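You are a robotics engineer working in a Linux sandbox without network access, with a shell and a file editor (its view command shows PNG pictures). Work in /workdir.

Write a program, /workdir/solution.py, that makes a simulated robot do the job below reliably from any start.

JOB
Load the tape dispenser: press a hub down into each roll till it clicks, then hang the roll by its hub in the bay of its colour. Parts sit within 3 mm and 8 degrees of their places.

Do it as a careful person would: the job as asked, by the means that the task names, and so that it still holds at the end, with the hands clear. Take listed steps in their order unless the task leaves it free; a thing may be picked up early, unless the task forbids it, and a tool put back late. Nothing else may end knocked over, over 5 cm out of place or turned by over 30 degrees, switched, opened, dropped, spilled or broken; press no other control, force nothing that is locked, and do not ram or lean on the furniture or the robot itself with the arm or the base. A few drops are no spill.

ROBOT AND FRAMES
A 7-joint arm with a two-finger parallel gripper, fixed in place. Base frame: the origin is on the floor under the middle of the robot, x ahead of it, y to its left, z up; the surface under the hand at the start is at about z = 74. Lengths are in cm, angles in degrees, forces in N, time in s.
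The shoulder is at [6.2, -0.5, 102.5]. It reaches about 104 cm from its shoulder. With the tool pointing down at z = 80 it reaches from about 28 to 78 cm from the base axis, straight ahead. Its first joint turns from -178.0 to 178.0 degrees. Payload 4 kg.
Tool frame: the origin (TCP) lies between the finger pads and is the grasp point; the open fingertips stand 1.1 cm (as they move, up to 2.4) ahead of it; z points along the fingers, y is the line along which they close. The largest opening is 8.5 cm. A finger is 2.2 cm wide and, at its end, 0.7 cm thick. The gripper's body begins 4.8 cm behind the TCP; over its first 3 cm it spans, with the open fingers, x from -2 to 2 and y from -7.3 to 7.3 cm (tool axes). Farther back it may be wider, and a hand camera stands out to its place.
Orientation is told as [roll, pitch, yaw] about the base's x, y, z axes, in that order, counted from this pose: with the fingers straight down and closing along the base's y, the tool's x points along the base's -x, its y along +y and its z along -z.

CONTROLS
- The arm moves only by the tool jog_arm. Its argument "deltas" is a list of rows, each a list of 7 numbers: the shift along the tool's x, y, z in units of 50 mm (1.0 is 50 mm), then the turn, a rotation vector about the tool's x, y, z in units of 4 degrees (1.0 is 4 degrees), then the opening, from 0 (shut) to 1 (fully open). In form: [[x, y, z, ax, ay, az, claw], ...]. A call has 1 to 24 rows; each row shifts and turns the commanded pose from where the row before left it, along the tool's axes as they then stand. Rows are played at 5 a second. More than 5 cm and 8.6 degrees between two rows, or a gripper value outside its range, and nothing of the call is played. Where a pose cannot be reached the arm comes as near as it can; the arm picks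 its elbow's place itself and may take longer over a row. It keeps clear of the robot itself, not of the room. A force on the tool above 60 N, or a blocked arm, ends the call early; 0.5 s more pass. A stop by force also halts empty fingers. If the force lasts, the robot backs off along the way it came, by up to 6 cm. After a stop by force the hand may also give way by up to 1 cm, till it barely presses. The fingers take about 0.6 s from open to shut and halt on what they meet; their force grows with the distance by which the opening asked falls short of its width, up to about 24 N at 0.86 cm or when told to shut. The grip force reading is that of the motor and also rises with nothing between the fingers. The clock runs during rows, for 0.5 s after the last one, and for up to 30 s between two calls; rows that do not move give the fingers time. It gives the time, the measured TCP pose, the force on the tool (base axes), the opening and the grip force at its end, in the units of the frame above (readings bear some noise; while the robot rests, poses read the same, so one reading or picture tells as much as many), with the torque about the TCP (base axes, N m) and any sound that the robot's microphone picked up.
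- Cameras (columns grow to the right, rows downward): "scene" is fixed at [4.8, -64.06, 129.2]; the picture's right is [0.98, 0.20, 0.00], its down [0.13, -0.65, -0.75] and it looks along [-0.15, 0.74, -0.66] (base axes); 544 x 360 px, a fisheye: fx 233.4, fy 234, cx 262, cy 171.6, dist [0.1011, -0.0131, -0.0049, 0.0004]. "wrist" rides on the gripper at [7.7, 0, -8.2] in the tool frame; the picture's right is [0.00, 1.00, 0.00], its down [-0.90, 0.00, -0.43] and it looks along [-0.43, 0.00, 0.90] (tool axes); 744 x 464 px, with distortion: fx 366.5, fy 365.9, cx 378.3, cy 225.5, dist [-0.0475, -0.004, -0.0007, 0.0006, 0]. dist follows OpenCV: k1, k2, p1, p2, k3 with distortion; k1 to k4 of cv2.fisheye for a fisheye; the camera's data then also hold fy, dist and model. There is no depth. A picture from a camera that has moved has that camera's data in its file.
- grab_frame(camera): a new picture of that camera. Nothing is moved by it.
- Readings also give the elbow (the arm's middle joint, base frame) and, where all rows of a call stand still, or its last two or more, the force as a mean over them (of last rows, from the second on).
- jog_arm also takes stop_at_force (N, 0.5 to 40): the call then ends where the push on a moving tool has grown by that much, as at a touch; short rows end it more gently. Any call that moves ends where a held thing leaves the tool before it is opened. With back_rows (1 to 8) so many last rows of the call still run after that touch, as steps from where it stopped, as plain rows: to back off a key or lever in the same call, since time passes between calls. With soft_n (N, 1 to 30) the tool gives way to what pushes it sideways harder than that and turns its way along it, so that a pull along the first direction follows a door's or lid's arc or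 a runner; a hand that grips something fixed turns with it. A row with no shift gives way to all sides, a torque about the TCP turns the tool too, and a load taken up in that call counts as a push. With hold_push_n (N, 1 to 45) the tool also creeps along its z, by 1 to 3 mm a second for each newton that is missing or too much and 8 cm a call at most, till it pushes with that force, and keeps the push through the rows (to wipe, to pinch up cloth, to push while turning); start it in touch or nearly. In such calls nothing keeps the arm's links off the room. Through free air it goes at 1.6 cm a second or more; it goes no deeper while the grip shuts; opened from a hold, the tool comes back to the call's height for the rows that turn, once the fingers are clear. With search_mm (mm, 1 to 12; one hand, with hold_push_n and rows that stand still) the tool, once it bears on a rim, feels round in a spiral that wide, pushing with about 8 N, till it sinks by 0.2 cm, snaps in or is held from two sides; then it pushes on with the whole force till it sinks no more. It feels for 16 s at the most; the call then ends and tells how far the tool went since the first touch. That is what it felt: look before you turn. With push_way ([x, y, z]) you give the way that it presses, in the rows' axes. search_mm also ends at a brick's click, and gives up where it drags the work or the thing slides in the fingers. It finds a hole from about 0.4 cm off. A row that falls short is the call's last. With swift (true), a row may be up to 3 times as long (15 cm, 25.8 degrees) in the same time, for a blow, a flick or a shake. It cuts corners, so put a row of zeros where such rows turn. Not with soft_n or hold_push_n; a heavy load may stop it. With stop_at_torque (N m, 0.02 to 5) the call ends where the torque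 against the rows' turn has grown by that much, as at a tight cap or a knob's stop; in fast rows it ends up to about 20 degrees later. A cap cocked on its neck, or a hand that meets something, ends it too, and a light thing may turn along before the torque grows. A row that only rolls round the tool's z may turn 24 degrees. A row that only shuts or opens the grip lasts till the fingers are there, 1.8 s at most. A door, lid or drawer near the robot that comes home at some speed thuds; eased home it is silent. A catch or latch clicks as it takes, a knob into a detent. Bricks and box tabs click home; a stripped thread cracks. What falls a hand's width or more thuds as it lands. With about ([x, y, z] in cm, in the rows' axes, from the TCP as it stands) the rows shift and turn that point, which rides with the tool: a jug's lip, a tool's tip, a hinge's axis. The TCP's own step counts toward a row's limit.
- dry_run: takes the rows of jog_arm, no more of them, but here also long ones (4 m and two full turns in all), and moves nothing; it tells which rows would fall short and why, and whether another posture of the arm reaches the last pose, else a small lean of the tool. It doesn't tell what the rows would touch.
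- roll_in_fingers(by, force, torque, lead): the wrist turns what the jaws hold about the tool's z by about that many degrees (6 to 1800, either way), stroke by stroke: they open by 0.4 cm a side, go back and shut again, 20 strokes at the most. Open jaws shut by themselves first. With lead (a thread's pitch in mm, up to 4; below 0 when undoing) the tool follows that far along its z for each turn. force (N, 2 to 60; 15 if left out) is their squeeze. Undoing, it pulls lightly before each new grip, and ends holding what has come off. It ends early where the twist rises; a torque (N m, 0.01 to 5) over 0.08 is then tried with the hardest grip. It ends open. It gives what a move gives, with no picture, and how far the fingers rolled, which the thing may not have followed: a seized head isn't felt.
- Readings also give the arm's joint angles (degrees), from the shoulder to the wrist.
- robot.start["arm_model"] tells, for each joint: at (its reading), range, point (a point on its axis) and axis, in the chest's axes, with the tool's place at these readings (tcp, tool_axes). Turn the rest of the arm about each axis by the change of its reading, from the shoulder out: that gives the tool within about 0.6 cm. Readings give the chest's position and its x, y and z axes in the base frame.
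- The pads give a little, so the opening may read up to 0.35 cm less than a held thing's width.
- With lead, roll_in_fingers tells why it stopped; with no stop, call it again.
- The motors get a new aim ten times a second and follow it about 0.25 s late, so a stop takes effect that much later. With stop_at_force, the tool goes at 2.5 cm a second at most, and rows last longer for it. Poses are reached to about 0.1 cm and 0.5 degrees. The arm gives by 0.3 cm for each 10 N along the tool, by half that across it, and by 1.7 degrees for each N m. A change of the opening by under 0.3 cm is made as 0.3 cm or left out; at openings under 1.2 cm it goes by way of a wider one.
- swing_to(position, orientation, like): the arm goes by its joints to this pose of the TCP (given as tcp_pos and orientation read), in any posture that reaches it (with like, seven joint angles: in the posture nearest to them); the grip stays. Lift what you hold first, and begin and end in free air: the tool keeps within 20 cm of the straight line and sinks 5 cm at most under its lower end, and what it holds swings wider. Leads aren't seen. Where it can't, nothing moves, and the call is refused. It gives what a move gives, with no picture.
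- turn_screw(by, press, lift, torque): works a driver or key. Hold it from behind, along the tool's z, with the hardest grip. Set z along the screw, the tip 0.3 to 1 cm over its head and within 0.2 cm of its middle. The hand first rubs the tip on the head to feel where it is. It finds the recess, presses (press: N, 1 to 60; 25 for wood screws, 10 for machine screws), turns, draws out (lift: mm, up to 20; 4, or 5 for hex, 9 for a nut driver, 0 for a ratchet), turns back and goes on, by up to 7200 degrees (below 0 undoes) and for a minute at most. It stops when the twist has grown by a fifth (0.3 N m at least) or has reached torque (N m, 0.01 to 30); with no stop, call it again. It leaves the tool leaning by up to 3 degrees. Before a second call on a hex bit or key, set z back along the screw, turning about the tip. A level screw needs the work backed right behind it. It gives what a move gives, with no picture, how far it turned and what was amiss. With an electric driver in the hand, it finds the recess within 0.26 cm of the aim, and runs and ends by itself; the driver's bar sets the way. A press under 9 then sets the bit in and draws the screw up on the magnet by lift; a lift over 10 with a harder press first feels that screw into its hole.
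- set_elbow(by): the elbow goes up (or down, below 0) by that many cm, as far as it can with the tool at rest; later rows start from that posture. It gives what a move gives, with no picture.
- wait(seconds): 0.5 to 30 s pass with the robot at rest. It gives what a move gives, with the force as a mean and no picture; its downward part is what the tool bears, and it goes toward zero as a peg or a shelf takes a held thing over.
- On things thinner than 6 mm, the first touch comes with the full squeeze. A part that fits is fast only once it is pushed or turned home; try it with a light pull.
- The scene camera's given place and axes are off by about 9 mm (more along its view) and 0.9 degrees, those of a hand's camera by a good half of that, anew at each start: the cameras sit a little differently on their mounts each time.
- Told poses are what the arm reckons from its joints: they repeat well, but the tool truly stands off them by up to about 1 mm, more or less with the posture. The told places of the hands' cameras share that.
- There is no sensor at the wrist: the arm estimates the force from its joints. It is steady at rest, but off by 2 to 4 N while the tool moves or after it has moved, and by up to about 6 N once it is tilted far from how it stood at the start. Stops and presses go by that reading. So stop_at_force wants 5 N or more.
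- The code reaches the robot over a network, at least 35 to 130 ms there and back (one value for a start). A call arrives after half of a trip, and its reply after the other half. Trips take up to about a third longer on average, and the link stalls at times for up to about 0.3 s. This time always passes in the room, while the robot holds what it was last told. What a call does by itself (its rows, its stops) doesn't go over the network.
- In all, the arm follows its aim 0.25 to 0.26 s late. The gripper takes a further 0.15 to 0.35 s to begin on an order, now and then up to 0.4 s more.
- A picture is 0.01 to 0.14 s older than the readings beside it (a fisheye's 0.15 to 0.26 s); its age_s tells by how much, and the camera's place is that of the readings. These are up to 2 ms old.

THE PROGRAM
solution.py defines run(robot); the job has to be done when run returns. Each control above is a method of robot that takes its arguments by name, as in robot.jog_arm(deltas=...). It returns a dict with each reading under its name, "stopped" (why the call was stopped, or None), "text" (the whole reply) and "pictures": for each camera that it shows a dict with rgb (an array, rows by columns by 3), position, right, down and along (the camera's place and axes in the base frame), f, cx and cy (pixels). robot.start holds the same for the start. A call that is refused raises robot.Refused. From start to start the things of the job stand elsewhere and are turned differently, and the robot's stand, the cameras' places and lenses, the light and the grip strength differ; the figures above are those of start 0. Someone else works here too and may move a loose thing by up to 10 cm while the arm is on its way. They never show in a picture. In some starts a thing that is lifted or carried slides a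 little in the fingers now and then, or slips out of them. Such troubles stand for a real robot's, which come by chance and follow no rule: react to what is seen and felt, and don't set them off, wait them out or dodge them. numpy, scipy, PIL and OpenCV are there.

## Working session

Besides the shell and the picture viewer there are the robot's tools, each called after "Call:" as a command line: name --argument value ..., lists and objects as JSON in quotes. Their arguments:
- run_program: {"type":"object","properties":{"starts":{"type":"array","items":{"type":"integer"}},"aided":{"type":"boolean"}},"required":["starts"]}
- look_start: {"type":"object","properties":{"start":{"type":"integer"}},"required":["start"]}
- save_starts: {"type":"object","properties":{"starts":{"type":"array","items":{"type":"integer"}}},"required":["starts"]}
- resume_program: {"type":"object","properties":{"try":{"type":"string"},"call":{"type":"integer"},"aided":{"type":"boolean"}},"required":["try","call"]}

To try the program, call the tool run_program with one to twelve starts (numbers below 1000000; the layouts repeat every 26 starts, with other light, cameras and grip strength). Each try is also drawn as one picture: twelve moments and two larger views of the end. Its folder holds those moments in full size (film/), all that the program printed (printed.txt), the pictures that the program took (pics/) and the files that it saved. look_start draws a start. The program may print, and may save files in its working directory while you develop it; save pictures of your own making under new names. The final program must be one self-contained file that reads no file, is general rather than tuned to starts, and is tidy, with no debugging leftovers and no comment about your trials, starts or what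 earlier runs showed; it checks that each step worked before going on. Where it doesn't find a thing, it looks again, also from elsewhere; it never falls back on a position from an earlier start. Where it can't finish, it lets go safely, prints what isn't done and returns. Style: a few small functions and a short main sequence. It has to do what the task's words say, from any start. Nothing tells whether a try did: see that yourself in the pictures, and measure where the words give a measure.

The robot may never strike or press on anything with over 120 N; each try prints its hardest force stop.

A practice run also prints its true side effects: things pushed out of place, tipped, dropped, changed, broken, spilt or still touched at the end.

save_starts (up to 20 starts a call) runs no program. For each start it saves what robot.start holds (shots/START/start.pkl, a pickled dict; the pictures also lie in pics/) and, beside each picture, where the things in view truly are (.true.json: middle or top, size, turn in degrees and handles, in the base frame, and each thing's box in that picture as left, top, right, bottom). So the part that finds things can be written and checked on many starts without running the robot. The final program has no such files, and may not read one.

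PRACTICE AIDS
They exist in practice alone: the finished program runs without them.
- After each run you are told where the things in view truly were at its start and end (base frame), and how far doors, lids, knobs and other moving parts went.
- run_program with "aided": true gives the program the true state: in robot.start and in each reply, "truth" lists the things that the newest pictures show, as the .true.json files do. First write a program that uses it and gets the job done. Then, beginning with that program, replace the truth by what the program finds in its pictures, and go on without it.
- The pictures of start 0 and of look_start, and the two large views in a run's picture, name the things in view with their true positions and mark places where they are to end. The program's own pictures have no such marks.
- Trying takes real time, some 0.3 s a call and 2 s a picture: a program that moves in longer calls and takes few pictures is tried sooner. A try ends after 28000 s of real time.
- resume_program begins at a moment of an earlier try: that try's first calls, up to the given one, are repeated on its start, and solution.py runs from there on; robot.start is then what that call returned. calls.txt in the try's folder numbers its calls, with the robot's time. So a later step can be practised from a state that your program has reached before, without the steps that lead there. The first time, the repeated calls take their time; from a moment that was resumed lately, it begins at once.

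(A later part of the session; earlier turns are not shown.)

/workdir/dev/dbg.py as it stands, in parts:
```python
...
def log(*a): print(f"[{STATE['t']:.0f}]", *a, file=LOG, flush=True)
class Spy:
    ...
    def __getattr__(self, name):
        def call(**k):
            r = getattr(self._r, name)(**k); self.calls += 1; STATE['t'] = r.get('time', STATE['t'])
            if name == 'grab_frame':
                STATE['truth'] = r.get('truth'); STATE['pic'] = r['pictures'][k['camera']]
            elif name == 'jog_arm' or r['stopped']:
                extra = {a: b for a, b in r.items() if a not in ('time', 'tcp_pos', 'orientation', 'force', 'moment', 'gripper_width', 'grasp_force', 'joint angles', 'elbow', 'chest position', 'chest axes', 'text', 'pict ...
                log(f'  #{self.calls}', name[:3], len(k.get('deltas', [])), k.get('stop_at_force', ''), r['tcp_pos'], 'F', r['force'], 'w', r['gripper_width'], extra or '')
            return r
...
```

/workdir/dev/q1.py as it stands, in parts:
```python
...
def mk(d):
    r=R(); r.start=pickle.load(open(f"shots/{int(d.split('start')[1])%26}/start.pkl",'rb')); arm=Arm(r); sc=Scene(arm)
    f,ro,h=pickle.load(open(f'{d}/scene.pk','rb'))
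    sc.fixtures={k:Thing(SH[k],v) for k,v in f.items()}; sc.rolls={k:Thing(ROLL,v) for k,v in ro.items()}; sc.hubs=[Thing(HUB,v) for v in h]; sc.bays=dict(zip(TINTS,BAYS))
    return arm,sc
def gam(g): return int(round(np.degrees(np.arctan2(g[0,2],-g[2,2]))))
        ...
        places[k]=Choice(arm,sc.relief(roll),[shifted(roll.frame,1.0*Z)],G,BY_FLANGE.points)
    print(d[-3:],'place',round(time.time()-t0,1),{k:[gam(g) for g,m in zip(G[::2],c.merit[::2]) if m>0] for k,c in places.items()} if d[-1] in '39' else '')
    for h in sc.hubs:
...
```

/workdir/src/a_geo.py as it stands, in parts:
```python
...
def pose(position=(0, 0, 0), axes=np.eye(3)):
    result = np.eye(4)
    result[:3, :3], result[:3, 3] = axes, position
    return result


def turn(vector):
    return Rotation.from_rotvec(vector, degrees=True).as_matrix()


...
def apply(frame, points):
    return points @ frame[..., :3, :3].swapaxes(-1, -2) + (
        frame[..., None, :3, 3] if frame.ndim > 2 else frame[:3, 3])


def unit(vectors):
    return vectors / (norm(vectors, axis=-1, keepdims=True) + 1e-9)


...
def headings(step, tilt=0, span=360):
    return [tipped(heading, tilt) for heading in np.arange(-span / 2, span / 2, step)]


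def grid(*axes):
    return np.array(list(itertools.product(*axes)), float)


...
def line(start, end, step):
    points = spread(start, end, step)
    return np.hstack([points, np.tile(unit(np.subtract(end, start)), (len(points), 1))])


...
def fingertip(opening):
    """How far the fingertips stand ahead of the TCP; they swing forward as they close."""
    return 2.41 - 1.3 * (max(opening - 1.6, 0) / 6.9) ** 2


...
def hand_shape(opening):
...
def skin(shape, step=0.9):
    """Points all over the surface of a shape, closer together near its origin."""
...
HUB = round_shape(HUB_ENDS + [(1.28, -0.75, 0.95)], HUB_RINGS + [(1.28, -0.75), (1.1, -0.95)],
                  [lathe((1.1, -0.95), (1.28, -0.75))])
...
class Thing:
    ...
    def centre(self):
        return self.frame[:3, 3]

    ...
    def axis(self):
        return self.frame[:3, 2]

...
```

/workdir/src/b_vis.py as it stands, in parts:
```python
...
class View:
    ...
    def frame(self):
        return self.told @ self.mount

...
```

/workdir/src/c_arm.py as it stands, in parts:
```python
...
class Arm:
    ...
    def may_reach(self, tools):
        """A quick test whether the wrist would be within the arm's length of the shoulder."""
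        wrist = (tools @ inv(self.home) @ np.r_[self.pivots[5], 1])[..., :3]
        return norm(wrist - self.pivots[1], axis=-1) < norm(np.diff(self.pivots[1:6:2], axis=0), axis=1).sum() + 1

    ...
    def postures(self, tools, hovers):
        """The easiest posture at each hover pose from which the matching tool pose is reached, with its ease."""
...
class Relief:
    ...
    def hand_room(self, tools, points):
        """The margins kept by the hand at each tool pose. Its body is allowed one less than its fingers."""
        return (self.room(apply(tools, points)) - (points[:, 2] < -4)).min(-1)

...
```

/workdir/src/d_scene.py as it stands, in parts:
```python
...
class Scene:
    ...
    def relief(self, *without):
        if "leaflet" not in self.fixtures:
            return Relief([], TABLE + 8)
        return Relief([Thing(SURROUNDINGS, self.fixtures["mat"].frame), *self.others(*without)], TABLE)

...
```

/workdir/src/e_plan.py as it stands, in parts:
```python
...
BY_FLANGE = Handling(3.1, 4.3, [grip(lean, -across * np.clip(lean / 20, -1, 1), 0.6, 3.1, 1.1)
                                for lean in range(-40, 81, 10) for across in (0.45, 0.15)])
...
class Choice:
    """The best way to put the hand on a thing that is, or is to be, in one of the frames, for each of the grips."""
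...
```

```bash
cd /workdir && ls runs/009_start105 && cut -c1-220 runs/009_start105/log.txt | tail -50; tail -8 runs/009_start105/calls.txt | cut -c1-250
```

```text
calls.txt
f011_10.jpg
f012_11.jpg
film
film.png
log.txt
pics
printed.txt
solution.py
v000.pk
v001.pk
v002.pk
v003.pk
v004.pk
v005.pk
v006.pk
v007.pk
v008.pk
v009.pk
v010.pk
v011.pk
v012.pk
[31] look 7 #17 [25. 42.  0. 85.  1. 30. -3.]
[38] look 8 #20 [ 12.  58.  -1.  46. -22.  78.  95.]
[50] look 9 #24 [ 38.  60.   3.  41.  20.  82. -97.]
[50] fit MAT view 5 share 0.89 [75.11  6.11 74.  ] [0. 0. 1.] moved [ 0.15 -0.05 -0.  ] 0.0 ('err', array([ 0.01,  0.01, -0.3 ]))
[50] fit LEAFLET view 5 share 0.82 [83.28  6.01 74.6 ] [-0. -0.  1.] moved [0.08 0.01 0.  ] 0.0 ('err', array([ 8.18, -0.09,  0.3 ]))
[50] fit HUB_BLOCK view 5 share 0.91 [ 66.7  -15.76  74.6 ] [0. 0. 1.] moved [-0.1  -0.16  0.  ] 0.0 ('err', array([ 0.  , -0.06, -0.7 ]))
[50] fit DISPENSER view 5 share 0.72 [68.33  0.59 74.6 ] [-0.  0.  1.] moved [-0.07  0.19  0.  ] 0.0 ('err', array([ 0.03, -0.01, -2.5 ]))
[50] fit ROLL view 5 share 0.91 [62.84 24.25 77.15] [0. 0. 1.] moved [ 0.02  0.02 -0.  ] 0.0 ('err', array([ 0.04, -0.05,  0.05]))
[50] fit ROLL view 5 share 0.97 [62.99 33.43 77.15] [-0.  0.  1.] moved [ 0.    0.01 -0.  ] 0.0 ('err', array([-0.01, -0.07,  0.05]))
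[50] fit ROLL view 5 share 0.95 [72.02 24.07 77.15] [0. 0. 1.] moved [ 0.    0.01 -0.  ] 0.0 ('err', array([ 0.02, -0.03,  0.05]))
[50] fit ROLL view 5 share 0.95 [72.19 33.27 77.15] [-0. -0.  1.] moved [ 0.01  0.01 -0.  ] 0.0 ('err', array([-0.01, -0.03,  0.05]))
[50] > insert_hub
[72] look 10 #27 [-16.  39.  -1.  90.  -3.  29.   7.]
[74] look 11 #29 [-7. 39.  1. 90.  1. 29. -4.]
[74] fit HUB view 11 share 0.89 [ 69.99 -12.47  77.41] [ 0.08 -0.03  1.  ] moved [-0.08  0.02  0.05] 4.8 ('err', array([-0.11,  0.03,  0.21]))
[74] choice -40:2.7 -40:2.7 -30:2.9 -30:2.9 -20:2.9 -20:2.9 -10:2.9 -10:2.9 0:3.0 0:3.0 10:3.0 10:3.0 20:3.0 20:3.0 30:2.9 30:2.9 40:2.7 40:2.7 50:2.5 50:2.5 60:2.4 60:2.3 70:2.1 70:2.2 80:2.0 80:2.0
[74] choice -40:2.7 -40:2.7 -30:3.1 -30:3.1 -20:3.2 -20:3.2 -10:3.2 -10:3.2 10:3.2 10:3.2 20:3.2 20:3.2 30:3.1 30:3.1 40:2.9 40:2.7 50:2.5 50:2.5 60:2.2 60:2.2 70:2.2 70:2.2 80:2.0 80:2.0
[74] > take 10
[78]   #30 jog 2  [67.93, -8.55, 86.87] F [-1.2, -1.5, -2.5] w 4.32 {'mean force': [-1.18, -1.49, -2.52], "joints allow a turn about the tool's z of": [220.0, -230.0]}
[81] look 12 #32 [-10.  51.   1.  59.  -0.  64.  -9.]
[81] fit HUB view 12 share 0.63 [ 70.08 -12.52  77.4 ] [0.08 0.01 1.  ] moved [ 0.09 -0.06 -0.  ] 2.2 ('err', array([-0.02, -0.02,  0.2 ]))
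[81] > lower
[84]   #33 jog 7 8 [70.23, -12.47, 83.58] F [1.4, 0.2, 1.6] w 4.32 {"joints allow a turn about the tool's z of": [220.0, -180.0]}
[85]   #34 jog 2 8 [70.23, -12.51, 83.23] F [0.3, -0.6, 1.6] w 4.32 {"joints allow a turn about the tool's z of": [220.0, -180.0]}
[87]   #35 jog 8 8 [70.2, -12.48, 81.61] F [-0.2, -2.2, 0.0] w 4.32 {"joints allow a turn about the tool's z of": [220.0, -180.0]}
[89]   #36 jog 9 8 [70.19, -12.5, 80.27] F [-0.6, -1.7, 1.5] w 4.32 {"joints allow a turn about the tool's z of": [220.0, -180.0]}
[89] < lower 0.01
[91]   #37 jog 2  [70.19, -12.5, 80.29] F [-0.6, -1.7, 1.8] w 3.02 {'mean force': [-0.63, -1.72, 1.7], "joints allow a turn about the tool's z of": [220.0, -180.0]}
[93]   #38 jog 9  [70.2, -12.51, 87.25] F [-0.3, -0.7, -2.7] w 3.02 {"joints allow a turn about the tool's z of": [220.0, -180.0]}
[96]   #39 swi 0  [74.52, 23.26, 87.95] F [-3.9, 4.1, -1.3] w 2.02 {'stopped': 'the held thing left the tool; the commanded pose is now the measured one'}
[96] SETBACK a move was stopped: the held thing left the tool; the commanded pose is now the measured one
[96] Traceback (most recent call last):
  File "solution.py", line 1006, in run
    try: _run(Spy(robot))
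         ~~~~^^^^^^^^^^^^
  File "solution.py", line 944, in run
    insert_hub(scene, scene.hubs[0], scene.rolls[name])
    ~~~~~~~~~~^^^^^^^^^^^^^^^^^^^^^^^^^^^^^^^^^^^^^^^^^
  File "solution.py", line 990, in g
    r = f(*a, **k)
  File "solution.py", line 895, in insert_hub
    arm.travel(places.joints[index], scene.relief())
    ~~~~~~~~~~^^^^^^^^^^^^^^^^^^^^^^^^^^^^^^^^^^^^^^
  File "solution.py", line 516, in travel
    self.swing(stop)
    ~~~~~~~~~~^^^^^^
  File "solution.py", line 512, in swing
    raise Setback(f"a move was stopped: {self.reply['stopped']}")
<run_path>.Setback: a move was stopped: the held thing left the tool; the commanded pose is now the measured one

32 81.3 s grab_frame
33 83.5 s jog_arm
34 84.7 s jog_arm
35 86.9 s jog_arm
36 89.4 s jog_arm
37 90.8 s jog_arm
38 93.2 s jog_arm
39 95.7 s swing_to
```

View /workdir/runs/009_start105/film.png

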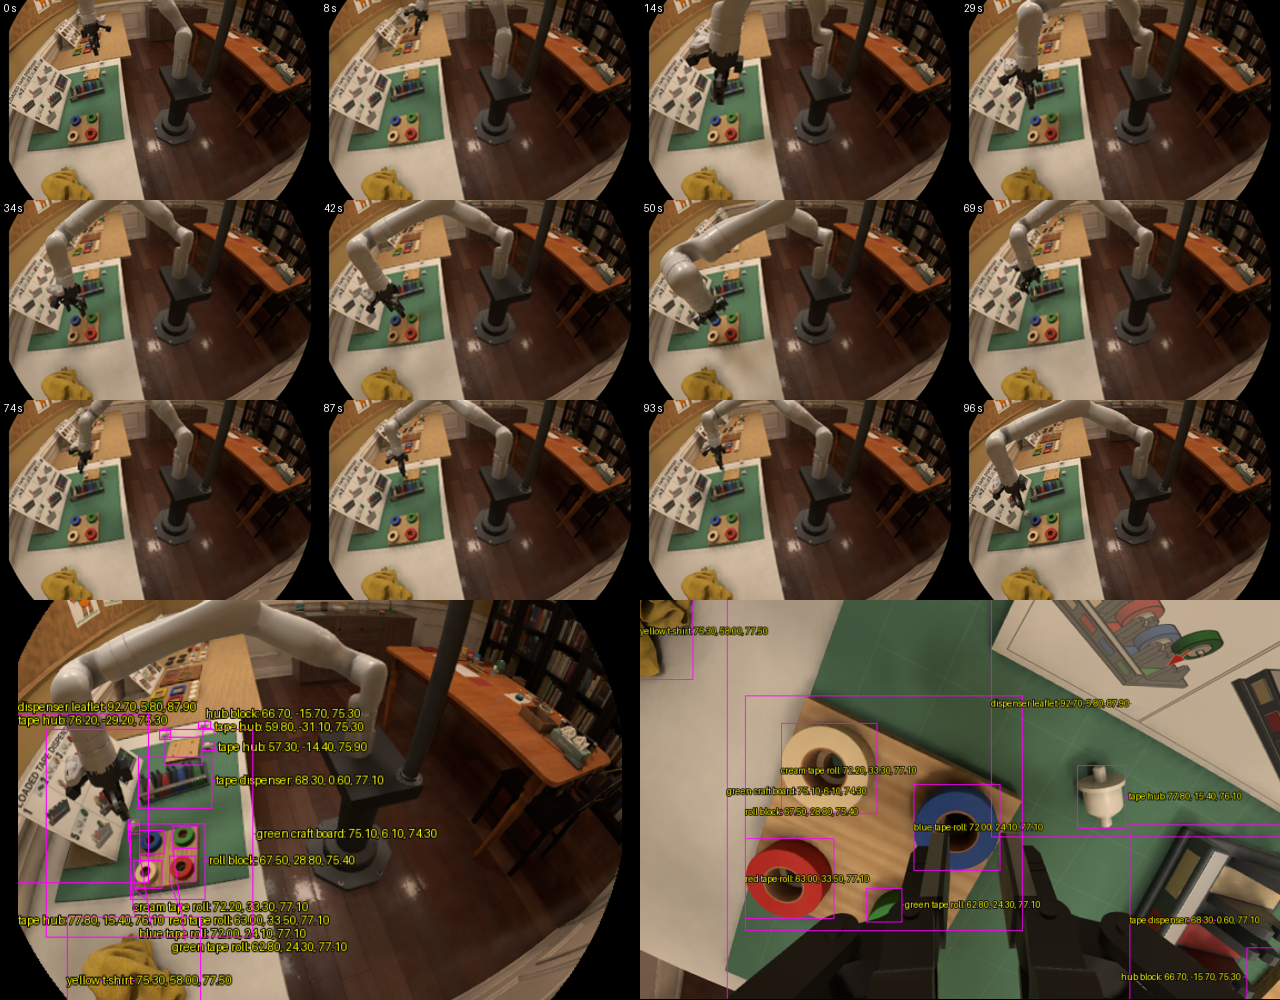

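Call:
run_program --starts '[129,128,121]' --aided true

```text
start 129: the program ran to its end; ended at 94 s after 38 calls; force stops 0; side effects: none; picture: runs/010_start129/film.png
truly, at the start (base frame, cm): tape dispenser middle [60.9, 14.6, 77.1], turned 76.0 degrees; cream tape roll middle [61.5, 41.0, 77.1], turned -89.0 degrees; red tape roll middle [52.3, 40.9, 77.1], turned -89.0 degrees; blue tape roll middle [61.6, 31.8, 77.1], turned -89.0 degrees; green tape roll middle [52.4, 31.7, 77.1], turned -89.0 degrees; tape hub middle [54.8, -0.5, 76.0], turned 117.0 degrees; tape hub middle [68.6, -22.7, 75.3], turned -1.0 degrees; tape hub middle [65.4, -5.2, 76.0], turned 107.0 degrees; tape hub middle [68.1, -14.8, 75.9], turned -58.0 degrees; roll block middle [57.0, 36.4, 75.4], turned -89.0 degrees
truly, at the end (base frame, cm): tape dispenser middle [60.9, 14.6, 77.1], turned 76.0 degrees; cream tape roll middle [61.5, 41.0, 77.1], turned -89.0 degrees; red tape roll middle [52.3, 40.9, 77.1], turned -89.0 degrees; blue tape roll middle [61.6, 31.8, 77.1], turned -89.0 degrees; green tape roll middle [52.4, 31.7, 77.1], turned -89.0 degrees; tape hub middle [54.8, -0.5, 76.0], turned 115.0 degrees; tape hub middle [68.6, -22.7, 75.3], turned -1.0 degrees; tape hub middle [65.4, -5.1, 76.0], turned 107.0 degrees; tape hub middle [68.1, -14.8, 75.9], turned -58.0 degrees; hub block middle [57.6, -8.1, 75.3], turned -89.0 degrees; green craft board middle [65.3, 14.0, 74.3], turned -89.0 degrees; dispenser leaflet middle [82.9, 14.2, 87.9], turned -89.0 degrees; sticky pad middle [56.9, -48.7, 76.2], turned -90.0 degrees; red mini frame middle [66.9, -51.5, 74.7], turned -90.0 degrees; green mini frame middle [77.9, -51.5,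 74.7], turned -90.0 degrees; sticky pad middle [56.9, -54.9, 76.2], turned -90.0 degrees
EXC Setback('the fingers met something')

start 128: the program ran to its end; ended at 88 s after 34 calls; force stops 0; side effects: hub block is still touched; picture: runs/010_start128/film.png
truly, at the start (base frame, cm): tape dispenser middle [73.6, 10.2, 77.1], turned -95.0 degrees; cream tape roll middle [77.5, 37.1, 77.1], turned -95.0 degrees; red tape roll middle [68.3, 37.9, 77.1], turned -95.0 degrees; blue tape roll middle [76.6, 27.9, 77.1], turned -95.0 degrees; green tape roll middle [67.5, 28.8, 77.1], turned -95.0 degrees; tape hub middle [60.1, -5.5, 75.9], turned 173.0 degrees; tape hub middle [67.2, -23.1, 75.3], turned -24.0 degrees; tape hub middle [77.5, -5.7, 75.9], turned -6.0 degrees; tape hub middle [73.4, -27.2, 75.3], turned -103.0 degrees
truly, at the end (base frame, cm): tape dispenser middle [73.6, 10.2, 77.1], turned -95.0 degrees; cream tape roll middle [77.5, 37.1, 77.1], turned -95.0 degrees; red tape roll middle [68.3, 37.9, 77.1], turned -95.0 degrees; blue tape roll middle [76.6, 27.9, 77.1], turned -95.0 degrees; green tape roll middle [67.5, 28.8, 77.1], turned -95.0 degrees; tape hub middle [60.1, -5.5, 75.9], turned 173.0 degrees; tape hub middle [67.2, -23.1, 75.3], turned -24.0 degrees; tape hub middle [73.4, -27.2, 75.3], turned -103.0 degrees; hub block middle [68.4, -11.4, 75.3], turned -95.0 degrees; green craft board middle [78.4, 9.8, 74.3], turned -95.0 degrees; dispenser leaflet middle [95.9, 8.2, 87.9], turned -95.0 degrees; roll block middle [72.5, 32.9, 75.4], turned -95.0 degrees
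EXC Setback('the fingers met something')

start 121: the program ran to its end; ended at 251 s after 111 calls; force stops 0; side effects: hub block is still touched; picture: runs/010_start121/film.png
truly, at the start (base frame, cm): tape dispenser middle [64.1, 5.4, 77.1], turned -6.0 degrees; cream tape roll middle [69.6, 34.5, 77.1], turned -90.0 degrees; red tape roll middle [60.4, 34.5, 77.1], turned -90.0 degrees; blue tape roll middle [69.7, 25.3, 77.1], turned -90.0 degrees; green tape roll middle [60.5, 25.3, 77.1], turned -90.0 degrees; tape hub middle [61.9, -11.3, 77.2], turned -90.0 degrees; tape hub middle [54.2, -33.3, 75.4], turned -114.0 degrees; tape hub middle [76.9, -15.5, 75.9], turned 84.0 degrees; tape hub middle [70.3, -22.2, 76.0], turned -44.0 degrees; hub block middle [65.2, -14.6, 75.3], turned -90.0 degrees
truly, at the end (base frame, cm): tape dispenser middle [64.1, 5.4, 77.1], turned -6.0 degrees; cream tape roll middle [69.7, 34.6, 77.1], turned -90.0 degrees; red tape roll middle [60.4, 34.5, 77.1], turned -90.0 degrees; blue tape roll middle [69.5, 25.2, 77.1], turned -90.0 degrees; green tape roll middle [60.6, 25.4, 77.1], turned -90.0 degrees; tape hub middle [69.7, 34.6, 77.3], turned -59.0 degrees; tape hub middle [54.2, -33.3, 75.4], turned -114.0 degrees; tape hub middle [69.6, 25.2, 77.4], turned 180.0 degrees; tape hub middle [70.3, -22.2, 76.0], turned -44.0 degrees; hub block middle [65.2, -14.6, 75.3], turned -90.0 degrees; green craft board middle [73.1, 7.4, 74.3], turned -90.0 degrees; dispenser leaflet middle [90.7, 7.4, 87.9], turned -90.0 degrees; red mini frame middle [71.9, -61.5, 74.7], turned -90.0 degrees; green mini frame middle [82.9, -61.5, 74.7], turned -90.0 degrees
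EXC Setback('the fingers met something')
```

```bash
cd /workdir && sed -i "s/'pictures', 'truth') and b}/'pictures', 'truth', 'mean force') and b and 'joints allow' not in a}/" dev/dbg.py && cat > lg.sh <<'EOF'
#!/bin/bash
# lg.sh dir [from-pattern] : compact log
sed -e "s/\"joints allow[^]]*\]//" -e "s/'mean force': \[[^]]*\],* *//" -e 's/{, */{/; s/, *}/}/; s/{}//' -e "s/array//g" -e "s/  */ /g" "$1/log.txt" | cut -c1-${W:-200}
EOF
chmod +x lg.sh; ./lg.sh runs/010_start121 | sed -n '/insert_hub/,$p' | grep -v -e '^ ' -e Traceback; for s in 128 129; do ./lg.sh runs/010_start$s | sed -n '/take/,/SETBACK/p'; done
```

```text
[53] > insert_hub
[78] look 10 #27 [-18. 31. -1. 107. -5. 21. 10.]
[80] look 11 #29 [ -7. 30. 0. 107. 3. 20. -6.]
[80] fit HUB view 11 share 0.89 [ 61.76 -11.33 77.36] [ 0.08 -0. 1. ] moved [-0.05 -0.04 -0. ] 4.3 ('err', ([-0.14, -0.03, 0.16]))
[80] choice -40:2.6 -40:2.6 -30:2.8 -30:2.8 -20:2.9 -20:2.9 -10:3.0 -10:3.0 0:3.0 0:3.0 10:3.0 10:3.0 20:3.0 20:3.0 30:2.8 30:2.8 40:2.6 40:2.6 50:2.6 50:2.6 60:2.2 60:2.2 70:1.9 70:1.9 80:1.8 80:1.8
[80] choice -40:2.7 -40:2.7 -30:3.1 -30:3.1 -20:3.2 -20:3.2 -10:3.2 -10:3.2 10:3.2 10:3.2 20:3.2 20:3.2 30:3.1 30:3.1 40:2.9 40:2.7 50:2.5 50:2.5 60:2.2 60:2.2 70:2.2 70:2.2 80:2.0 80:2.0
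[80] > take 10
[85] #30 jog 2 [59.64, -7.32, 86.8] F [1.3, -0.5, 0.2] w 4.36 
[88] look 12 #32 [-13. 40. -0. 81. -1. 53. 13.]
[88] fit HUB view 12 share 0.70 [ 61.74 -11.3 77.36] [ 0.08 -0. 1. ] moved [-0.02 0.03 -0. ] 0.1 ('err', ([-0.16, -0. , 0.16]))
[88] > lower
[90] #33 jog 4 8 [61.79, -11.32, 83.42] F [0.5, 0.7, 0.2] w 4.36 
[91] #34 jog 2 8 [61.95, -11.27, 83.35] F [0.2, 0.4, -0.3] w 4.36 
[94] #35 jog 9 8 [61.81, -11.29, 81.54] F [-0.2, 1.7, -0.4] w 4.36 
[96] #36 jog 9 8 [61.91, -11.33, 80.23] F [-0.4, 0.1, 0.6] w 4.36 
[96] < lower 0.01
[98] #37 jog 2 [61.91, -11.33, 80.23] F [-0.4, 0.2, 0.6] w 3.1 
[100] #38 jog 9 [61.9, -11.3, 87.2] F [1.1, 0.8, 0.1] w 3.1 
[103] look 13 #40 [28. 59. -1. 42. 1. 70. 1.]
[103] fit HUB view 13 share 0.74 [69.69 34.57 85.05] [-0.05 -0.02 1. ] moved [ 0.03 0.03 -0.1 ] 3.2 ('err', ([-0.01, -0.03, -0.05]))
[103] fit ROLL view 13 share 0.78 [69.62 34.49 77.16] [-0. -0. 1.] moved [ 0. -0.01 -0. ] 0.0 ('err', ([ 0.02, -0.01, 0.06]))
[103] > lower
[105] #41 jog 5 8 [69.58, 34.49, 83.98] F [0.5, -0.5, 0.0] w 3.1 
[106] #42 jog 2 8 [69.77, 34.43, 83.76] F [-0.1, -0.5, 0.4] w 3.1 
[109] #43 jog 8 8 [69.59, 34.5, 82.09] F [-0.7, -1.3, 1.7] w 3.1 
[111] #44 jog 9 8 [69.68, 34.56, 80.76] F [0.4, -1.4, 1.6] w 3.1 
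[111] < lower -0.01
[111] > let_go
[112] #45 jog 2 [69.68, 34.56, 80.78] F [0.4, -1.4, 1.7] w 4.32 
[114] #46 jog 7 [69.69, 34.55, 87.82] F [-0.5, -1.1, -0.2] w 4.32 
[114] > press_hub
[114] choice -20:3.2 -10:3.2 10:3.2 20:3.2 30:3.1 40:2.9
[116] #47 jog 2 [69.69, 34.54, 87.78] F [-0.5, -1.2, 0.2] w 1.66 
[118] look 14 #49 [28. 60. -1. 38. 0. 71. 1.]
[118] > lower 6
[120] #50 jog 4 6 [70.23, 34.88, 84.21] F [0.9, -0.8, 0.5] w 1.66 
[122] #51 jog 2 6 [70.17, 34.93, 84.04] F [0.6, -0.5, -0.2] w 1.66 
[124] #52 jog 9 6 [70.17, 34.8, 82.31] F [-0.1, 0.1, -0.3] w 1.66 
[128] #53 jog 9 6 [70.26, 34.79, 81.06] F [0.7, -0.1, 3.3] w 1.66 
[128] < lower 0.09
[130] #54 jog 13 6 [70.25, 34.78, 81.06] F [1.2, -1.0, 2.3] w 1.66 {'stopped': "stopped in row 8: the force on the tool changed by as much as was asked; the commanded pose now lies on the row's line, 
[132] #55 jog 13 6 [70.24, 34.78, 81.07] F [1.0, -0.4, 2.2] w 1.66 {'stopped': "stopped in row 8: the force on the tool changed by as much as was asked; the commanded pose now lies on the row's line, 
[135] #56 jog 13 6 [70.27, 34.79, 81.07] F [1.0, 0.1, 1.1] w 1.66 {'stopped': "stopped in row 9: the force on the tool changed by as much as was asked; the commanded pose now lies on the row's line, a
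[137] #57 jog 13 6 [70.24, 34.78, 81.07] F [1.5, 0.8, 1.1] w 1.66 {'stopped': "stopped in row 8: the force on the tool changed by as much as was asked; the commanded pose now lies on the row's line, a
[139] #58 jog 12 6 [70.28, 34.79, 81.07] F [1.5, 0.9, 0.9] w 1.66 {'stopped': "stopped in row 7: the force on the tool changed by as much as was asked; the commanded pose now lies on the row's line, a
[141] #59 jog 7 [70.2, 34.76, 88.01] F [0.9, -1.8, -0.1] w 1.66 
[141] look 15 #60 [28. 61. -1. 38. 0. 72. 2.]
[141] > insert_hub
[145] look 16 #62 [-16. 48. 1. 73. -4. 37. 8.]
[147] look 17 #64 [-9. 48. 0. 73. 1. 37. -3.]
[147] fit HUB view 17 share 0.80 [ 76.86 -15.44 76.01] [ 0.69 -0.71 0.16] moved [ 0.07 0.04 -0.01] 4.3 ('err', ([-0.04, 0.06, 0.11]))
[147] choice 80:1.6 80:1.7
[147] choice -40:2.9 -40:2.7 -30:3.1 -30:3.1 -20:3.2 -20:3.2 -10:3.2 -10:3.2 0:3.2 0:3.2 10:3.2 10:3.2 20:3.2 20:3.2 30:3.1 30:3.1 40:2.9 40:2.7 50:2.7 50:2.5 60:2.2 60:2.2 70:2.2 70:2.2 80:2.0 80:2.0
[147] > take 25
[151] #65 jog 2 [74.72, -11.46, 85.48] F [1.9, -1.2, -1.6] w 4.32 
[154] look 18 #67 [-18. 70. 0. 23. -9. 84. -26.]
[154] fit HUB view 18 share 0.86 [ 76.89 -15.49 76.01] [ 0.69 -0.71 0.16] moved [ 0.02 -0.05 -0. ] 0.1 ('err', ([-0.01, 0.01, 0.11]))
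[154] > lower
[157] #68 jog 4 8 [77.18, -16.93, 81.06] F [-0.4, -0.2, 0.3] w 4.32 
[158] #69 jog 2 8 [77.3, -16.96, 80.9] F [0.2, 0.5, 0.2] w 4.32 
[161] #70 jog 9 8 [77.49, -16.78, 79.32] F [0.7, -0.6, 0.8] w 4.32 
[163] #71 jog 10 8 [77.6, -16.62, 77.9] F [0.3, -0.8, 0.1] w 4.32 
[163] < lower -0.01
[165] #72 jog 2 [77.6, -16.62, 77.89] F [0.2, -0.8, 0.2] w 3.1 
[168] #73 jog 9 [76.82, -17.46, 84.82] F [-0.1, -0.1, -0.9] w 3.1 
[182] look 19 #77 [ 23. 60. 0. 120. -3. -80. -0.]
[182] fit HUB view 19 share 0.76 [69.63 25.31 85.01] [-0.02 -0.01 1. ] moved [ 0. 0.03 -0.08] 1.6 ('err', ([-0.07, 0.01, 0.01]))
[182] fit ROLL view 19 share 0.72 [69.55 25.3 77.15] [0. 0. 1.] moved [-0.07 -0.01 -0. ] 0.0 ('err', ([-0.15, -0. , 0.05]))
[182] > lower
[185] #78 jog 4 8 [67.99, 24.71, 83.06] F [-0.1, -0.8, 3.7] w 3.1 
[186] #79 jog 1 8 [67.99, 24.7, 82.86] F [0.1, -0.8, 3.9] w 3.1 
[188] #80 jog 8 8 [68.06, 24.72, 81.26] F [-1.3, -1.9, 4.6] w 3.1 
[191] #81 jog 10 8 [67.93, 24.71, 79.88] F [-1.1, -1.4, 4.0] w 3.1 
[191] < lower 0.02
[191] > let_go
[192] #82 jog 2 [67.93, 24.68, 79.83] F [-1.0, -1.4, 4.1] w 4.32 
[194] #83 jog 7 [67.89, 24.76, 86.85] F [0.6, -0.7, 3.6] w 4.32 
[194] > press_hub
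[194] choice -20:3.2 -10:3.2 10:3.2 20:3.2 30:3.1 40:2.9
[197] #84 jog 2 [67.9, 24.77, 86.87] F [0.7, -0.8, 3.4] w 1.66 
[207] look 20 #88 [22. 53. 1. 55. -1. 62. -1.]
[207] > lower 6
[210] #89 jog 4 6 [70.11, 25.53, 84.18] F [1.5, -0.4, -1.1] w 1.66 
[211] #90 jog 2 6 [70.23, 25.55, 83.93] F [1.2, 0.0, -0.3] w 1.66 
[213] #91 jog 8 6 [70.13, 25.53, 82.39] F [-0.8, -0.8, -1.0] w 1.66 
[216] #92 jog 10 6 [70.25, 25.61, 81.18] F [1.4, 0.6, 1.5] w 1.66 
[216] < lower 0.21
[218] #93 jog 13 6 [70.33, 25.61, 81.2] F [0.7, 0.5, 0.1] w 1.66 {'stopped': "stopped in row 8: the force on the tool changed by as much as was asked; the commanded pose now lies on the row's line, as
[220] #94 jog 12 6 [70.33, 25.61, 81.21] F [0.5, 0.2, 0.1] w 1.66 {'stopped': "stopped in row 7: the force on the tool changed by as much as was asked; the commanded pose now lies on the row's line, a
[222] #95 jog 12 6 [70.34, 25.61, 81.2] F [0.6, 0.3, 0.4] w 1.66 {'stopped': "stopped in row 7: the force on the tool changed by as much as was asked; the commanded pose now lies on the row's line, as
[224] #96 jog 13 6 [70.33, 25.61, 81.2] F [1.1, -0.2, 0.7] w 1.66 {'stopped': "stopped in row 8: the force on the tool changed by as much as was asked; the commanded pose now lies on the row's line, a
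[226] #97 jog 13 6 [70.34, 25.61, 81.2] F [1.0, 0.5, -0.3] w 1.66 {'stopped': "stopped in row 8: the force on the tool changed by as much as was asked; the commanded pose now lies on the row's line, a
[228] #98 jog 7 [70.09, 25.5, 87.97] F [0.6, -0.1, -1.4] w 1.66 
[228] look 21 #99 [22. 53. 1. 54. -1. 62. -1.]
[228] > insert_hub
[231] look 22 #101 [-24. 43. -0. 84. -4. 31. 9.]
[233] look 23 #103 [-16. 43. 0. 85. 1. 30. -2.]
[233] fit HUB view 23 share 0.80 [ 70.29 -22.23 76.03] [-0.12 0.96 0.24] moved [0.03 0.02 0.44] 5.6 ('err', ([-0.01, -0.03, 0.03]))
[233] choice -10:2.1 -10:2.1 0:1.9 0:1.9 10:2.1 10:2.1 20:2.4 20:2.4
[233] choice -40:2.9 -40:2.7 -30:3.1 -30:3.1 -20:3.2 -20:3.2 -10:3.2 -10:3.2 0:3.2 0:3.2 10:3.2 10:3.2 20:3.2 20:3.2 30:3.1 30:3.1 40:2.9 40:2.7 50:2.7 50:2.5 60:2.4 60:2.3 70:2.1 70:2.1 80:1.9 80:1.9
[233] > take 12
[237] #104 jog 2 [68.59, -18.02, 85.47] F [-0.1, -0.3, -0.6] w 4.32 
[242] look 24 #107 [ 5. 63. -1. 68. 64. 68. 56.]
[242] fit HUB view 24 share 0.72 [ 70.23 -21.96 76.03] [-0.12 0.96 0.24] moved [-0.07 0.27 -0. ] 0.1 ('err', ([-0.07, 0.24, 0.03]))
[242] > lower
[245] #108 jog 4 8 [69.96, -19.28, 80.11] F [3.5, -1.8, 1.4] w 4.32 
[246] #109 jog 2 8 [69.92, -19.14, 79.91] F [2.8, -2.3, 1.3] w 4.32 
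[248] #110 jog 9 8 [69.86, -19.25, 78.22] F [3.8, -0.8, 0.4] w 4.32 
[251] #111 jog 9 8 [69.92, -19.42, 77.82] F [3.8, -1.7, 2.4] w 4.32 {'stopped': "stopped in row 8: the force on the tool changed by as much as was asked; the commanded pose now lies on the row's line,
[251] < lower 0.93
[251] SETBACK the fingers met something
<run_path>.Setback: the fingers met something

[69] > take 14
[73] #27 jog 2 [57.58, -1.8, 85.55] F [0.9, 1.0, -0.5] w 4.32 
[80] look 12 #30 [17. 67. 0. 52. 39. 95. 55.]
[80] fit HUB view 12 share 0.67 [60.18 -5.38 76.03] [0.22 0.96 0.16] moved [0.07 0.17 0. ] 0.9 ('err', ([0.08, 0.12, 0.13]))
[80] > lower
[82] #31 jog 4 8 [61.19, -2.8, 80.14] F [1.5, -0.7, 0.5] w 4.32 
[83] #32 jog 2 8 [61.2, -2.85, 79.89] F [-1.7, -0.5, -0.2] w 4.32 
[85] #33 jog 8 8 [61.02, -2.84, 78.39] F [-1.3, 0.9, -1.2] w 4.32 
[88] #34 jog 10 8 [60.97, -2.62, 77.43] F [-1.5, 2.1, 1.0] w 4.32 {'stopped': "stopped in row 10: the force on the tool changed by as much as was asked; the commanded pose now lies on the row's line, 
[88] < lower 0.48
[88] SETBACK the fingers met something
 take(scene, hub, BY_FLANGE, picks, index)
 ~~~~^^^^^^^^^^^^^^^^^^^^^^^^^^^^^^^^^^^^^
 File "solution.py", line 990, in g
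 r = f(*a, **k)
 File "solution.py", line 854, in take
 raise Setback("the fingers met something")
<run_path>.Setback: the fingers met something

[77] > take 15
[80] #30 jog 2 [66.15, -10.84, 85.57] F [2.2, -1.6, 1.0] w 4.33 
[87] look 12 #34 [ 8. 76. 1. 31. 44. 98. 60.]
[87] fit HUB view 12 share 0.59 [ 68.14 -14.65 76.03] [0.32 0.93 0.16] moved [ 0.01 0.17 -0. ] 0.6 ('err', ([0.04, 0.15, 0.13]))
[87] > lower
[89] #35 jog 4 8 [68.9, -12.25, 80.45] F [0.9, -0.6, 1.1] w 4.33 
[90] #36 jog 2 8 [68.96, -12.19, 80.18] F [-0.1, -0.8, 1.6] w 4.33 
[92] #37 jog 8 8 [69.11, -12.2, 78.9] F [-3.5, 0.4, 5.2] w 4.33 
[94] #38 jog 12 8 [69.15, -12.24, 78.49] F [-1.0, -1.1, 2.6] w 4.33 {'stopped': "stopped in row 5: the force on the tool changed by as much as was asked; the commanded pose now lies on the row's line,
[94] < lower 1.3
[94] SETBACK the fingers met something
 take(scene, hub, BY_FLANGE, picks, index)
 ~~~~^^^^^^^^^^^^^^^^^^^^^^^^^^^^^^^^^^^^^
 File "solution.py", line 990, in g
 r = f(*a, **k)
 File "solution.py", line 854, in take
 raise Setback("the fingers met something")
<run_path>.Setback: the fingers met something
```

```bash
cd /workdir && grep -m2 -o "stopped in row.*" runs/010_start121/log.txt | cut -c1-400; sed -i 's/return (self.room(apply(tools, points)) - (points\[:, 2\] < -4)).min(-1)/return (self.room(apply(tools, points)) - (points[:, 2] < -4)).min(-1).clip(0)/' src/c_arm.py && python - <<'EOF'
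s=open('/workdir/dev/q1.py').read()
a=s.index("    print(d[-3:],'place'")
s=s[:a]+'''    print(d[-3:],'place',round(time.time()-t0,1),{k:''.join('+' if m>1 else 'o' if m>-1 else '-' if m>-9 else '.' for m in c.merit[::2]) for k,c in places.items()})
    for h in sc.hubs[:4]:
        c=Choice(arm,sc.relief(h),[h.frame],G,BY_FLANGE.points)
        print('    ',h.centre.round()[:2],h.axis.round(1),''.join('+' if m>1 else 'o' if m>-1 else '-' if m>-9 else '.' for m in c.merit.reshape(-1,2).max(1)),[(gam(G[(c.merit+p.merit).argmax()]),round((c.merit+p.merit).max(),1)) for k,p in places.items() if np.isfinite((c.merit+p.merit).max())])
'''
open('/workdir/dev/q1.py','w').write(s)
EOF
python dev/q1.py
```

```text
stopped in row 8: the force on the tool changed by as much as was asked; the commanded pose now lies on the row's line, as far along as the tool got", "joints allow a turn about the tool's z of": [190.0, -190.0], 'stopped in row 8': "the force on the tool changed by as much as was asked; the commanded pose now lies on the row's line, as far along as the tool got"}
stopped in row 8: the force on the tool changed by as much as was asked; the commanded pose now lies on the row's line, as far along as the tool got", "joints allow a turn about the tool's z of": [190.0, -190.0], 'stopped in row 8': "the force on the tool changed by as much as was asked; the commanded pose now lies on the row's line, as far along as the tool got"}
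rt3 place 4.4 {'cream': '+++++++++++o.', 'red': '+++++++++++++', 'blue': '++++++++++++.', 'green': '+++++++++++++'}
     [ 48. -10.] [0.6 0.8 0.2] +-.......++++ [(60, 4.6), (60, 4.6), (60, 4.2), (60, 4.6)]
     [ 51. -19.] [ 0.2 -1.   0.2] ............o [(80, 1.7), (80, 1.6)]
     [ 62. -27.] [-0.6 -0.8  0.1] +.........+++ [(60, 4.6), (60, 4.6), (60, 4.2), (60, 4.6)]
     [59. -7.] [0.5 0.9 0. ] ............. []
104 place 3.3 {'cream': '++++.++++++o.', 'red': '+++++++++++++', 'blue': '++++.+++++++o', 'green': '+++++++++++++'}
     [ 78. -11.] [-0.3  0.9  0.2] ............. []
     [ 59. -15.] [-1.  -0.   0.2] +oo-...oo++++ [(50, 4.6), (50, 4.6), (50, 4.6), (60, 4.7)]
     [79.  1.] [1.  0.  0.2] ............. []
     [63. -2.] [ 0.5 -0.9  0.1] ..........++o [(60, 3.2), (60, 3.7), (60, 3.7), (60, 3.7)]
105 place 3.6 {'cream': '++++.++++++o.', 'red': '+++++++++++++', 'blue': '++++++++++++o', 'green': '+++++++++++++'}
     [ 57. -14.] [-1.   0.1  0.2] oo.....oo++++ [(60, 4.4), (60, 4.6), (60, 4.4), (60, 4.6)]
     [ 70. -12.] [-0. -0.  1.] ++++++++++++- [(10, 6.2), (0, 6.2), (10, 6.2), (0, 6.2)]
     [ 76. -29.] [-1.  -0.   0.2] +o-.....+++++ [(60, 4.6), (60, 4.8), (60, 4.6), (60, 4.9)]
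     [ 60. -31.] [1.  0.1 0.1] ..........o++ [(60, 3.1), (70, 4.4), (70, 3.9), (70, 4.4)]
106 place 4.8 {'cream': '+++++++++++o.', 'red': '+++++++++++++', 'blue': '+++++++++++..', 'green': '+++++++++++++'}
     [ 71. -12.] [ 0.9 -0.5  0.2] ...........o+ [(70, 0.3), (80, 3.7), (80, 3.7)]
     [54. -5.] [ 0.2 -1.   0.2] +o......+++++ [(60, 4.2), (60, 4.6), (60, 4.2), (60, 4.6)]
     [ 65. -18.] [-0.  0.  1.] ++++++++++++o [(0, 6.2), (0, 6.2), (0, 6.2), (0, 6.2)]
     [ 55. -15.] [1.  0.2 0.1] ............. []
109 place 3.4 {'cream': '+++...+++++..', 'red': '+++++++++++++', 'blue': '++++.+++++++o', 'green': '+++++++++++++'}
     [72. -1.] [-0.8  0.5  0.2] ...........-o [(80, 1.2), (80, 0.2), (80, 1.2)]
     [60. -3.] [-0.  0.  1.] ++++++++++++o [(20, 6.1), (10, 6.2), (10, 6.2), (0, 6.2)]
     [ 70. -16.] [-0.1  1.   0.2] +-......-++++ [(60, 4.2), (60, 4.7), (60, 4.2), (60, 4.7)]
     [ 56. -22.] [ 0.5 -0.8  0.2] ...........++ [(70, 4.4), (70, 4.0), (70, 4.5)]
111 place 4.9 {'cream': '+++++++++++o.', 'red': '+++++++++++++', 'blue': '++++++++++++-', 'green': '+++++++++++++'}
     [ 66. -12.] [-1.  -0.   0.2] ............. []
     [ 49. -10.] [ 0.4 -0.9  0.2] ............- [(80, -1.0), (80, -4.4), (80, -1.0)]
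     [ 47. -29.] [0.5 0.9 0.1] +o......+++++ [(60, 4.6), (60, 4.8), (60, 4.6), (60, 4.7)]
     [ 66. -18.] [ 1.  -0.   0.1] ...........++ [(70, 2.5), (70, 4.0), (70, 3.6), (70, 4.0)]
114 place 3.7 {'cream': '+++...+++++-.', 'red': '+++++++++++++', 'blue': '++++.+++++++o', 'green': '+++++++++++++'}
     [53. -4.] [0.5 0.8 0.2] +........++++ [(60, 4.2), (60, 4.7), (60, 4.6), (60, 4.7)]
     [67. -3.] [-0.  0.  1.] ++++++++++++. [(20, 6.1), (-10, 6.2), (-10, 6.2), (0, 6.2)]
     [ 61. -14.] [-0.9 -0.3  0.2] +-.....-++o++ [(40, 4.0), (40, 4.0), (40, 4.0), (50, 4.0)]
     [ 70. -16.] [0.3 0.9 0.1] ...........-+ [(70, -0.6), (80, 2.7), (80, 1.8), (80, 2.7)]
116 place 4.9 {'cream': '+++++++++++-.', 'red': '+++++++++++++', 'blue': '+++++++++++-.', 'green': '+++++++++++++'}
     [ 76. -22.] [0.1 1.  0.2] o.......oo+o+ [(60, 3.4), (60, 3.9), (60, 3.4), (60, 3.8)]
     [ 59. -21.] [-0.6 -0.8  0.2] +.-.....+-oo+ [(40, 3.9), (40, 3.9), (40, 3.9), (40, 3.9)]
     [ 74. -32.] [-0.2  1.   0.2] ...........-. [(70, -0.9), (70, 0.6), (70, 0.3)]
     [ 66. -30.] [-0.9 -0.3  0.2] ..........oo. [(60, 2.2), (60, 2.6), (60, 2.2), (60, 2.6)]
120 place 5.0 {'cream': '+++++++++++o.', 'red': '+++++++++++++', 'blue': '+++++++++++o.', 'green': '+++++++++++++'}
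     [ 52. -23.] [-0.6 -0.8  0.2] +-.....-+++++ [(60, 4.2), (60, 4.6), (60, 4.2), (60, 4.6)]
     [ 63. -14.] [-0.  -1.   0.2] ............. []
     [ 54. -30.] [1.  0.3 0.2] .........o+++ [(60, 4.2), (60, 4.6), (60, 4.2), (60, 4.6)]
     [ 65. -36.] [ 0.6 -0.8  0.1] ............o [(80, 1.8), (80, 1.8)]
121 place 4.1 {'cream': '++++.++++++o.', 'red': '+++++++++++++', 'blue': '++++++++++++.', 'green': '+++++++++++++'}
     [ 62. -11.] [-0. -0.  1.] ++++++++++++o [(10, 6.2), (0, 6.2), (0, 6.2), (0, 6.2)]
     [ 77. -15.] [ 0.7 -0.7  0.2] ............+ [(80, 3.2), (80, 3.2)]
     [ 70. -22.] [-0.1  1.   0.2] ............. []
     [ 54. -33.] [0.9 0.3 0.2] .........++++ [(60, 4.6), (60, 4.7), (60, 4.7), (60, 4.6)]
125 place 3.8 {'cream': '+++...+++++o.', 'red': '+++++++++++++', 'blue': '++++.++++++o.', 'green': '+++++++++++++'}
     [70. -0.] [0.9 0.4 0.2] ............. []
     [ 71. -26.] [-0.5 -0.9  0.1] ............+ [(80, 3.7), (80, 3.7)]
     [ 59. -19.] [-0.3 -0.9  0.2] -.........+++ [(60, 3.2), (70, 4.4), (60, 3.2), (70, 4.4)]
     [ 60. -14.] [-1.   0.1  0.1] oo-....-o++++ [(60, 3.8), (60, 4.3), (60, 3.8), (60, 4.3)]
128 place 3.1 {'cream': '+++...+++++-.', 'red': '++++.++++++++', 'blue': '++++.++++++o.', 'green': '+++++++++++++'}
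     [60. -6.] [0.2 1.  0.2] ..........--o [(60, 0.2), (80, 1.6), (60, 0.2), (80, 1.6)]
     [78. -6.] [-0.7 -0.7  0.2] ............. []
     [ 73. -27.] [-0.6  0.8  0.2] +o......+++++ [(60, 4.2), (60, 4.7), (60, 4.2), (60, 4.7)]
     [ 67. -23.] [-0.8 -0.5  0.2] --.....--++++ [(60, 4.2), (60, 4.7), (60, 4.2), (60, 4.7)]
129 place 4.6 {'cream': '+++++++++++o.', 'red': '+++++++++++++', 'blue': '+++++++++++-.', 'green': '+++++++++++++'}
     [ 68. -15.] [0.3 0.9 0.2] +o......-++++ [(50, 4.8), (50, 4.9), (50, 4.9), (50, 4.9)]
     [55. -0.] [-0.3 -0.9  0.2] ............. []
     [65. -5.] [-0.3 -0.9  0.2] ............. []
     [ 69. -23.] [ 0.2 -1.   0.1] ...........++ [(70, 1.4), (80, 3.7), (70, -1.1), (80, 3.7)]
```

```bash
cd /workdir && cat > src/e_plan.py <<'EOF'
# ---------------------------------------------------------------- choosing grips

HOVER = 7.0
SPINS = np.array([pose(axes=axes) for axes in headings(10)])
ROOM_MERIT = np.array([-np.inf, -2.5, 0, 1, 1.5, 1.7, 1.7, 1.7])


def grip(lean, across, depth, width, height):
    """A thing's pose in the tool frame.

    Its axis leans from the back of the hand towards the camera. The point at that height on its
    axis lies across from the middle of the pads and by depth behind the fingertips.
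    """
    axes = turn((180 - lean) * Y)
    return pose((across, 0, fingertip(width) - depth) - height * axes[:, 2], axes)


class Handling:
    """One way to take a thing: its width there, the opening of the fingers, and the grips to choose from."""

    def __init__(self, width, opening, grips):
        self.width, self.opening, self.grips = width, opening, np.array(grips)
        self.points = np.vstack([skin(hand_shape(width)), skin(hand_shape(opening))])


def hub_handling(width, play, heights, leans, acrosses, depth):
    """All such grips in which the pads keep off the wider parts of the hub."""
    wider = skin(HUB, 0.3)[abs(skin(HUB, 0.3)[:, 1]) > width / 2 + 0.02]
    grips = [grip(lean, across, depth, width, height) for height, lean, across in grid(heights, leans, acrosses)]
    inside = [(abs(x) < 1.3) & (z < fingertip(width) + 0.2) for x, _, z in (apply(g, wider).T for g in grips)]
    return Handling(width, width + play, [g for g, hit in zip(grips, inside) if not hit.any()])


BY_FLANGE = Handling(3.1, 4.3, [grip(lean, -across * np.clip(lean / 20, -1, 1), 0.6, 3.1, 1.1)
                                for lean in range(-40, 81, 10) for across in (0.45, 0.15)])
STEEP = (-120, -100, -80, -60, 60, 70, 80, 90, 100, 110, 120, 135)
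ANY_HUB_HOLD = [hub_handling(3.1, 1.0, [1.1], STEEP, (-0.6, 0, 0.6), 0.55),
                hub_handling(2.6, 1.0, [0, -0.4], STEEP, (-0.7, 0, 0.7), 0.5),
                hub_handling(0.8, 0.9, [-1.95, 1.95], STEEP, (-0.7, 0.7), 0.4)]
BY_RIM = Handling(5.6, 7.0, [grip(lean, 0, 1.0, 5.6, 1.1 * abs(np.sin(np.radians(lean))) + np.cos(np.radians(lean)) - 0.55)
                             for lean in (-50, -40, 40, 50, 60, 70, 80)])
ON_FLANGE = Handling(1.6, 1.6, [grip(lean, -1.1 * np.sign(lean), 0, 1.6, 1.25) for lean in (-20, -10, 10, 20, 30, 40)])


def raised(tools, by):
    """The tool poses lifted as steeply as the fingers can go without moving along their closing line."""
    closing, result = tools[..., :3, 1], tools.copy()
    result[..., :3, 3] += by * unit(Z - closing * closing[..., 2:])
    return result


class Choice:
    """For each grip and each frame of a round thing: the best tool pose, the posture above it, and their merit."""

    def __init__(self, arm, relief, frames, grips, points):
        tools = np.array(frames)[None, :, None] @ SPINS @ inv(grips)[:, None, None]
        merit, joints = np.full(tools.shape[:3], -np.inf), np.zeros(tools.shape[:3] + (7,))
        usable = (tools[..., 2, 2] < -0.1) & (abs(tools[..., 2, 1]) < 0.45) & arm.may_reach(tools)
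        merit[usable] = ROOM_MERIT[[relief.hand_room(np.array([t, raised(t, 2)]), points).min() for t in tools[usable]]]
        usable = np.isfinite(merit)
        if usable.any():
            joints[usable], ease = arm.postures(tools[usable], raised(tools[usable], HOVER))
            merit[usable] += ease - 3 * abs(tools[usable][:, 2, 1]) - 1.3 * tools[usable][:, 2, 0] ** 4
        best = *np.indices(merit.shape[:2]), merit.argmax(2)
        self.merit, self.tool, self.joints = merit[best], tools[best], joints[best]
EOF
cat > dev/q2.py <<'EOF'
exec(open('dev/q1.py').read().split("if __name__")[0])
print([len(h.grips) for h in ANY_HUB_HOLD])
for d in sorted(glob.glob('runs/00[78]_start*')):
    arm,sc=mk(d); out=[]
    for h in sc.hubs[:4]:
        rel=sc.relief(h); t0=time.time()
        m=Choice(arm,rel,[h.frame],BY_FLANGE.grips,BY_FLANGE.points).merit.max()
        if m<2:
            cs=[Choice(arm,rel,[h.frame],H.grips,H.points).merit[:,0] for H in ANY_HUB_HOLD]
            out.append(f"{h.centre.round()[:2]} {m:.1f} "+' '.join(f"{c.max():.1f}@{gam(H.grips[c.argmax()])}" for c,H in zip(cs,ANY_HUB_HOLD)))
    print(d[-3:],' | '.join(out),round(time.time()-t0,1))
EOF
python dev/q2.py
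```

```text
[36, 23, 6]
rt3 [ 51. -19.] 0.5 1.0@80 2.0@80 2.5@80 | [59. -7.] -inf 1.0@135 0.9@70 -inf@-100 0.2
104 [ 78. -11.] -inf -inf@-120 -inf@-120 -1.7@90 | [79.  1.] -inf 2.5@90 2.5@90 3.0@90 | [63. -2.] 1.5 2.5@80 2.5@80 -inf@-100 0.4
105  0.1
106 [ 55. -15.] -inf -inf@-120 2.5@80 1.5@90 0.2
109 [72. -1.] -0.0 1.0@80 3.0@80 1.5@80 0.1
111 [ 66. -12.] -inf -inf@-120 2.5@-80 1.0@90 | [ 49. -10.] -2.2 1.3@110 2.5@-80 1.4@90 0.0
114 [ 61. -14.] 1.5 1.5@90 0.5@80 3.0@80 | [ 70. -16.] 1.5 1.5@-80 2.5@70 2.5@-80 0.3
116 [ 76. -22.] 2.0 2.0@-80 1.0@-80 2.5@-80 | [ 59. -21.] 1.2 1.2@-120 -2.2@70 3.0@80 | [ 74. -32.] -1.3 1.4@-60 2.4@-60 1.0@-80 | [ 66. -30.] 0.4 0.4@60 -inf@-120 3.0@-80 0.2
120 [ 63. -14.] -inf 0.9@70 2.5@-80 -inf@-100 | [ 65. -36.] 0.7 2.5@90 2.5@90 3.0@90 0.3
121 [ 77. -15.] 2.0 3.0@90 2.5@90 2.9@90 | [ 70. -22.] -inf 1.5@-80 2.5@-80 1.0@90 0.1
125 [70. -0.] -inf -inf@-120 -inf@-120 -inf@-100 0.1
128 [60. -6.] 0.3 0.3@80 1.5@-80 3.0@-80 | [78. -6.] -inf 2.5@70 2.5@70 -inf@-100 0.1
129 [55. -0.] -inf 0.3@-80 2.5@80 1.5@90 | [65. -5.] -inf -2.4@70 -inf@-120 1.5@90 0.0
```

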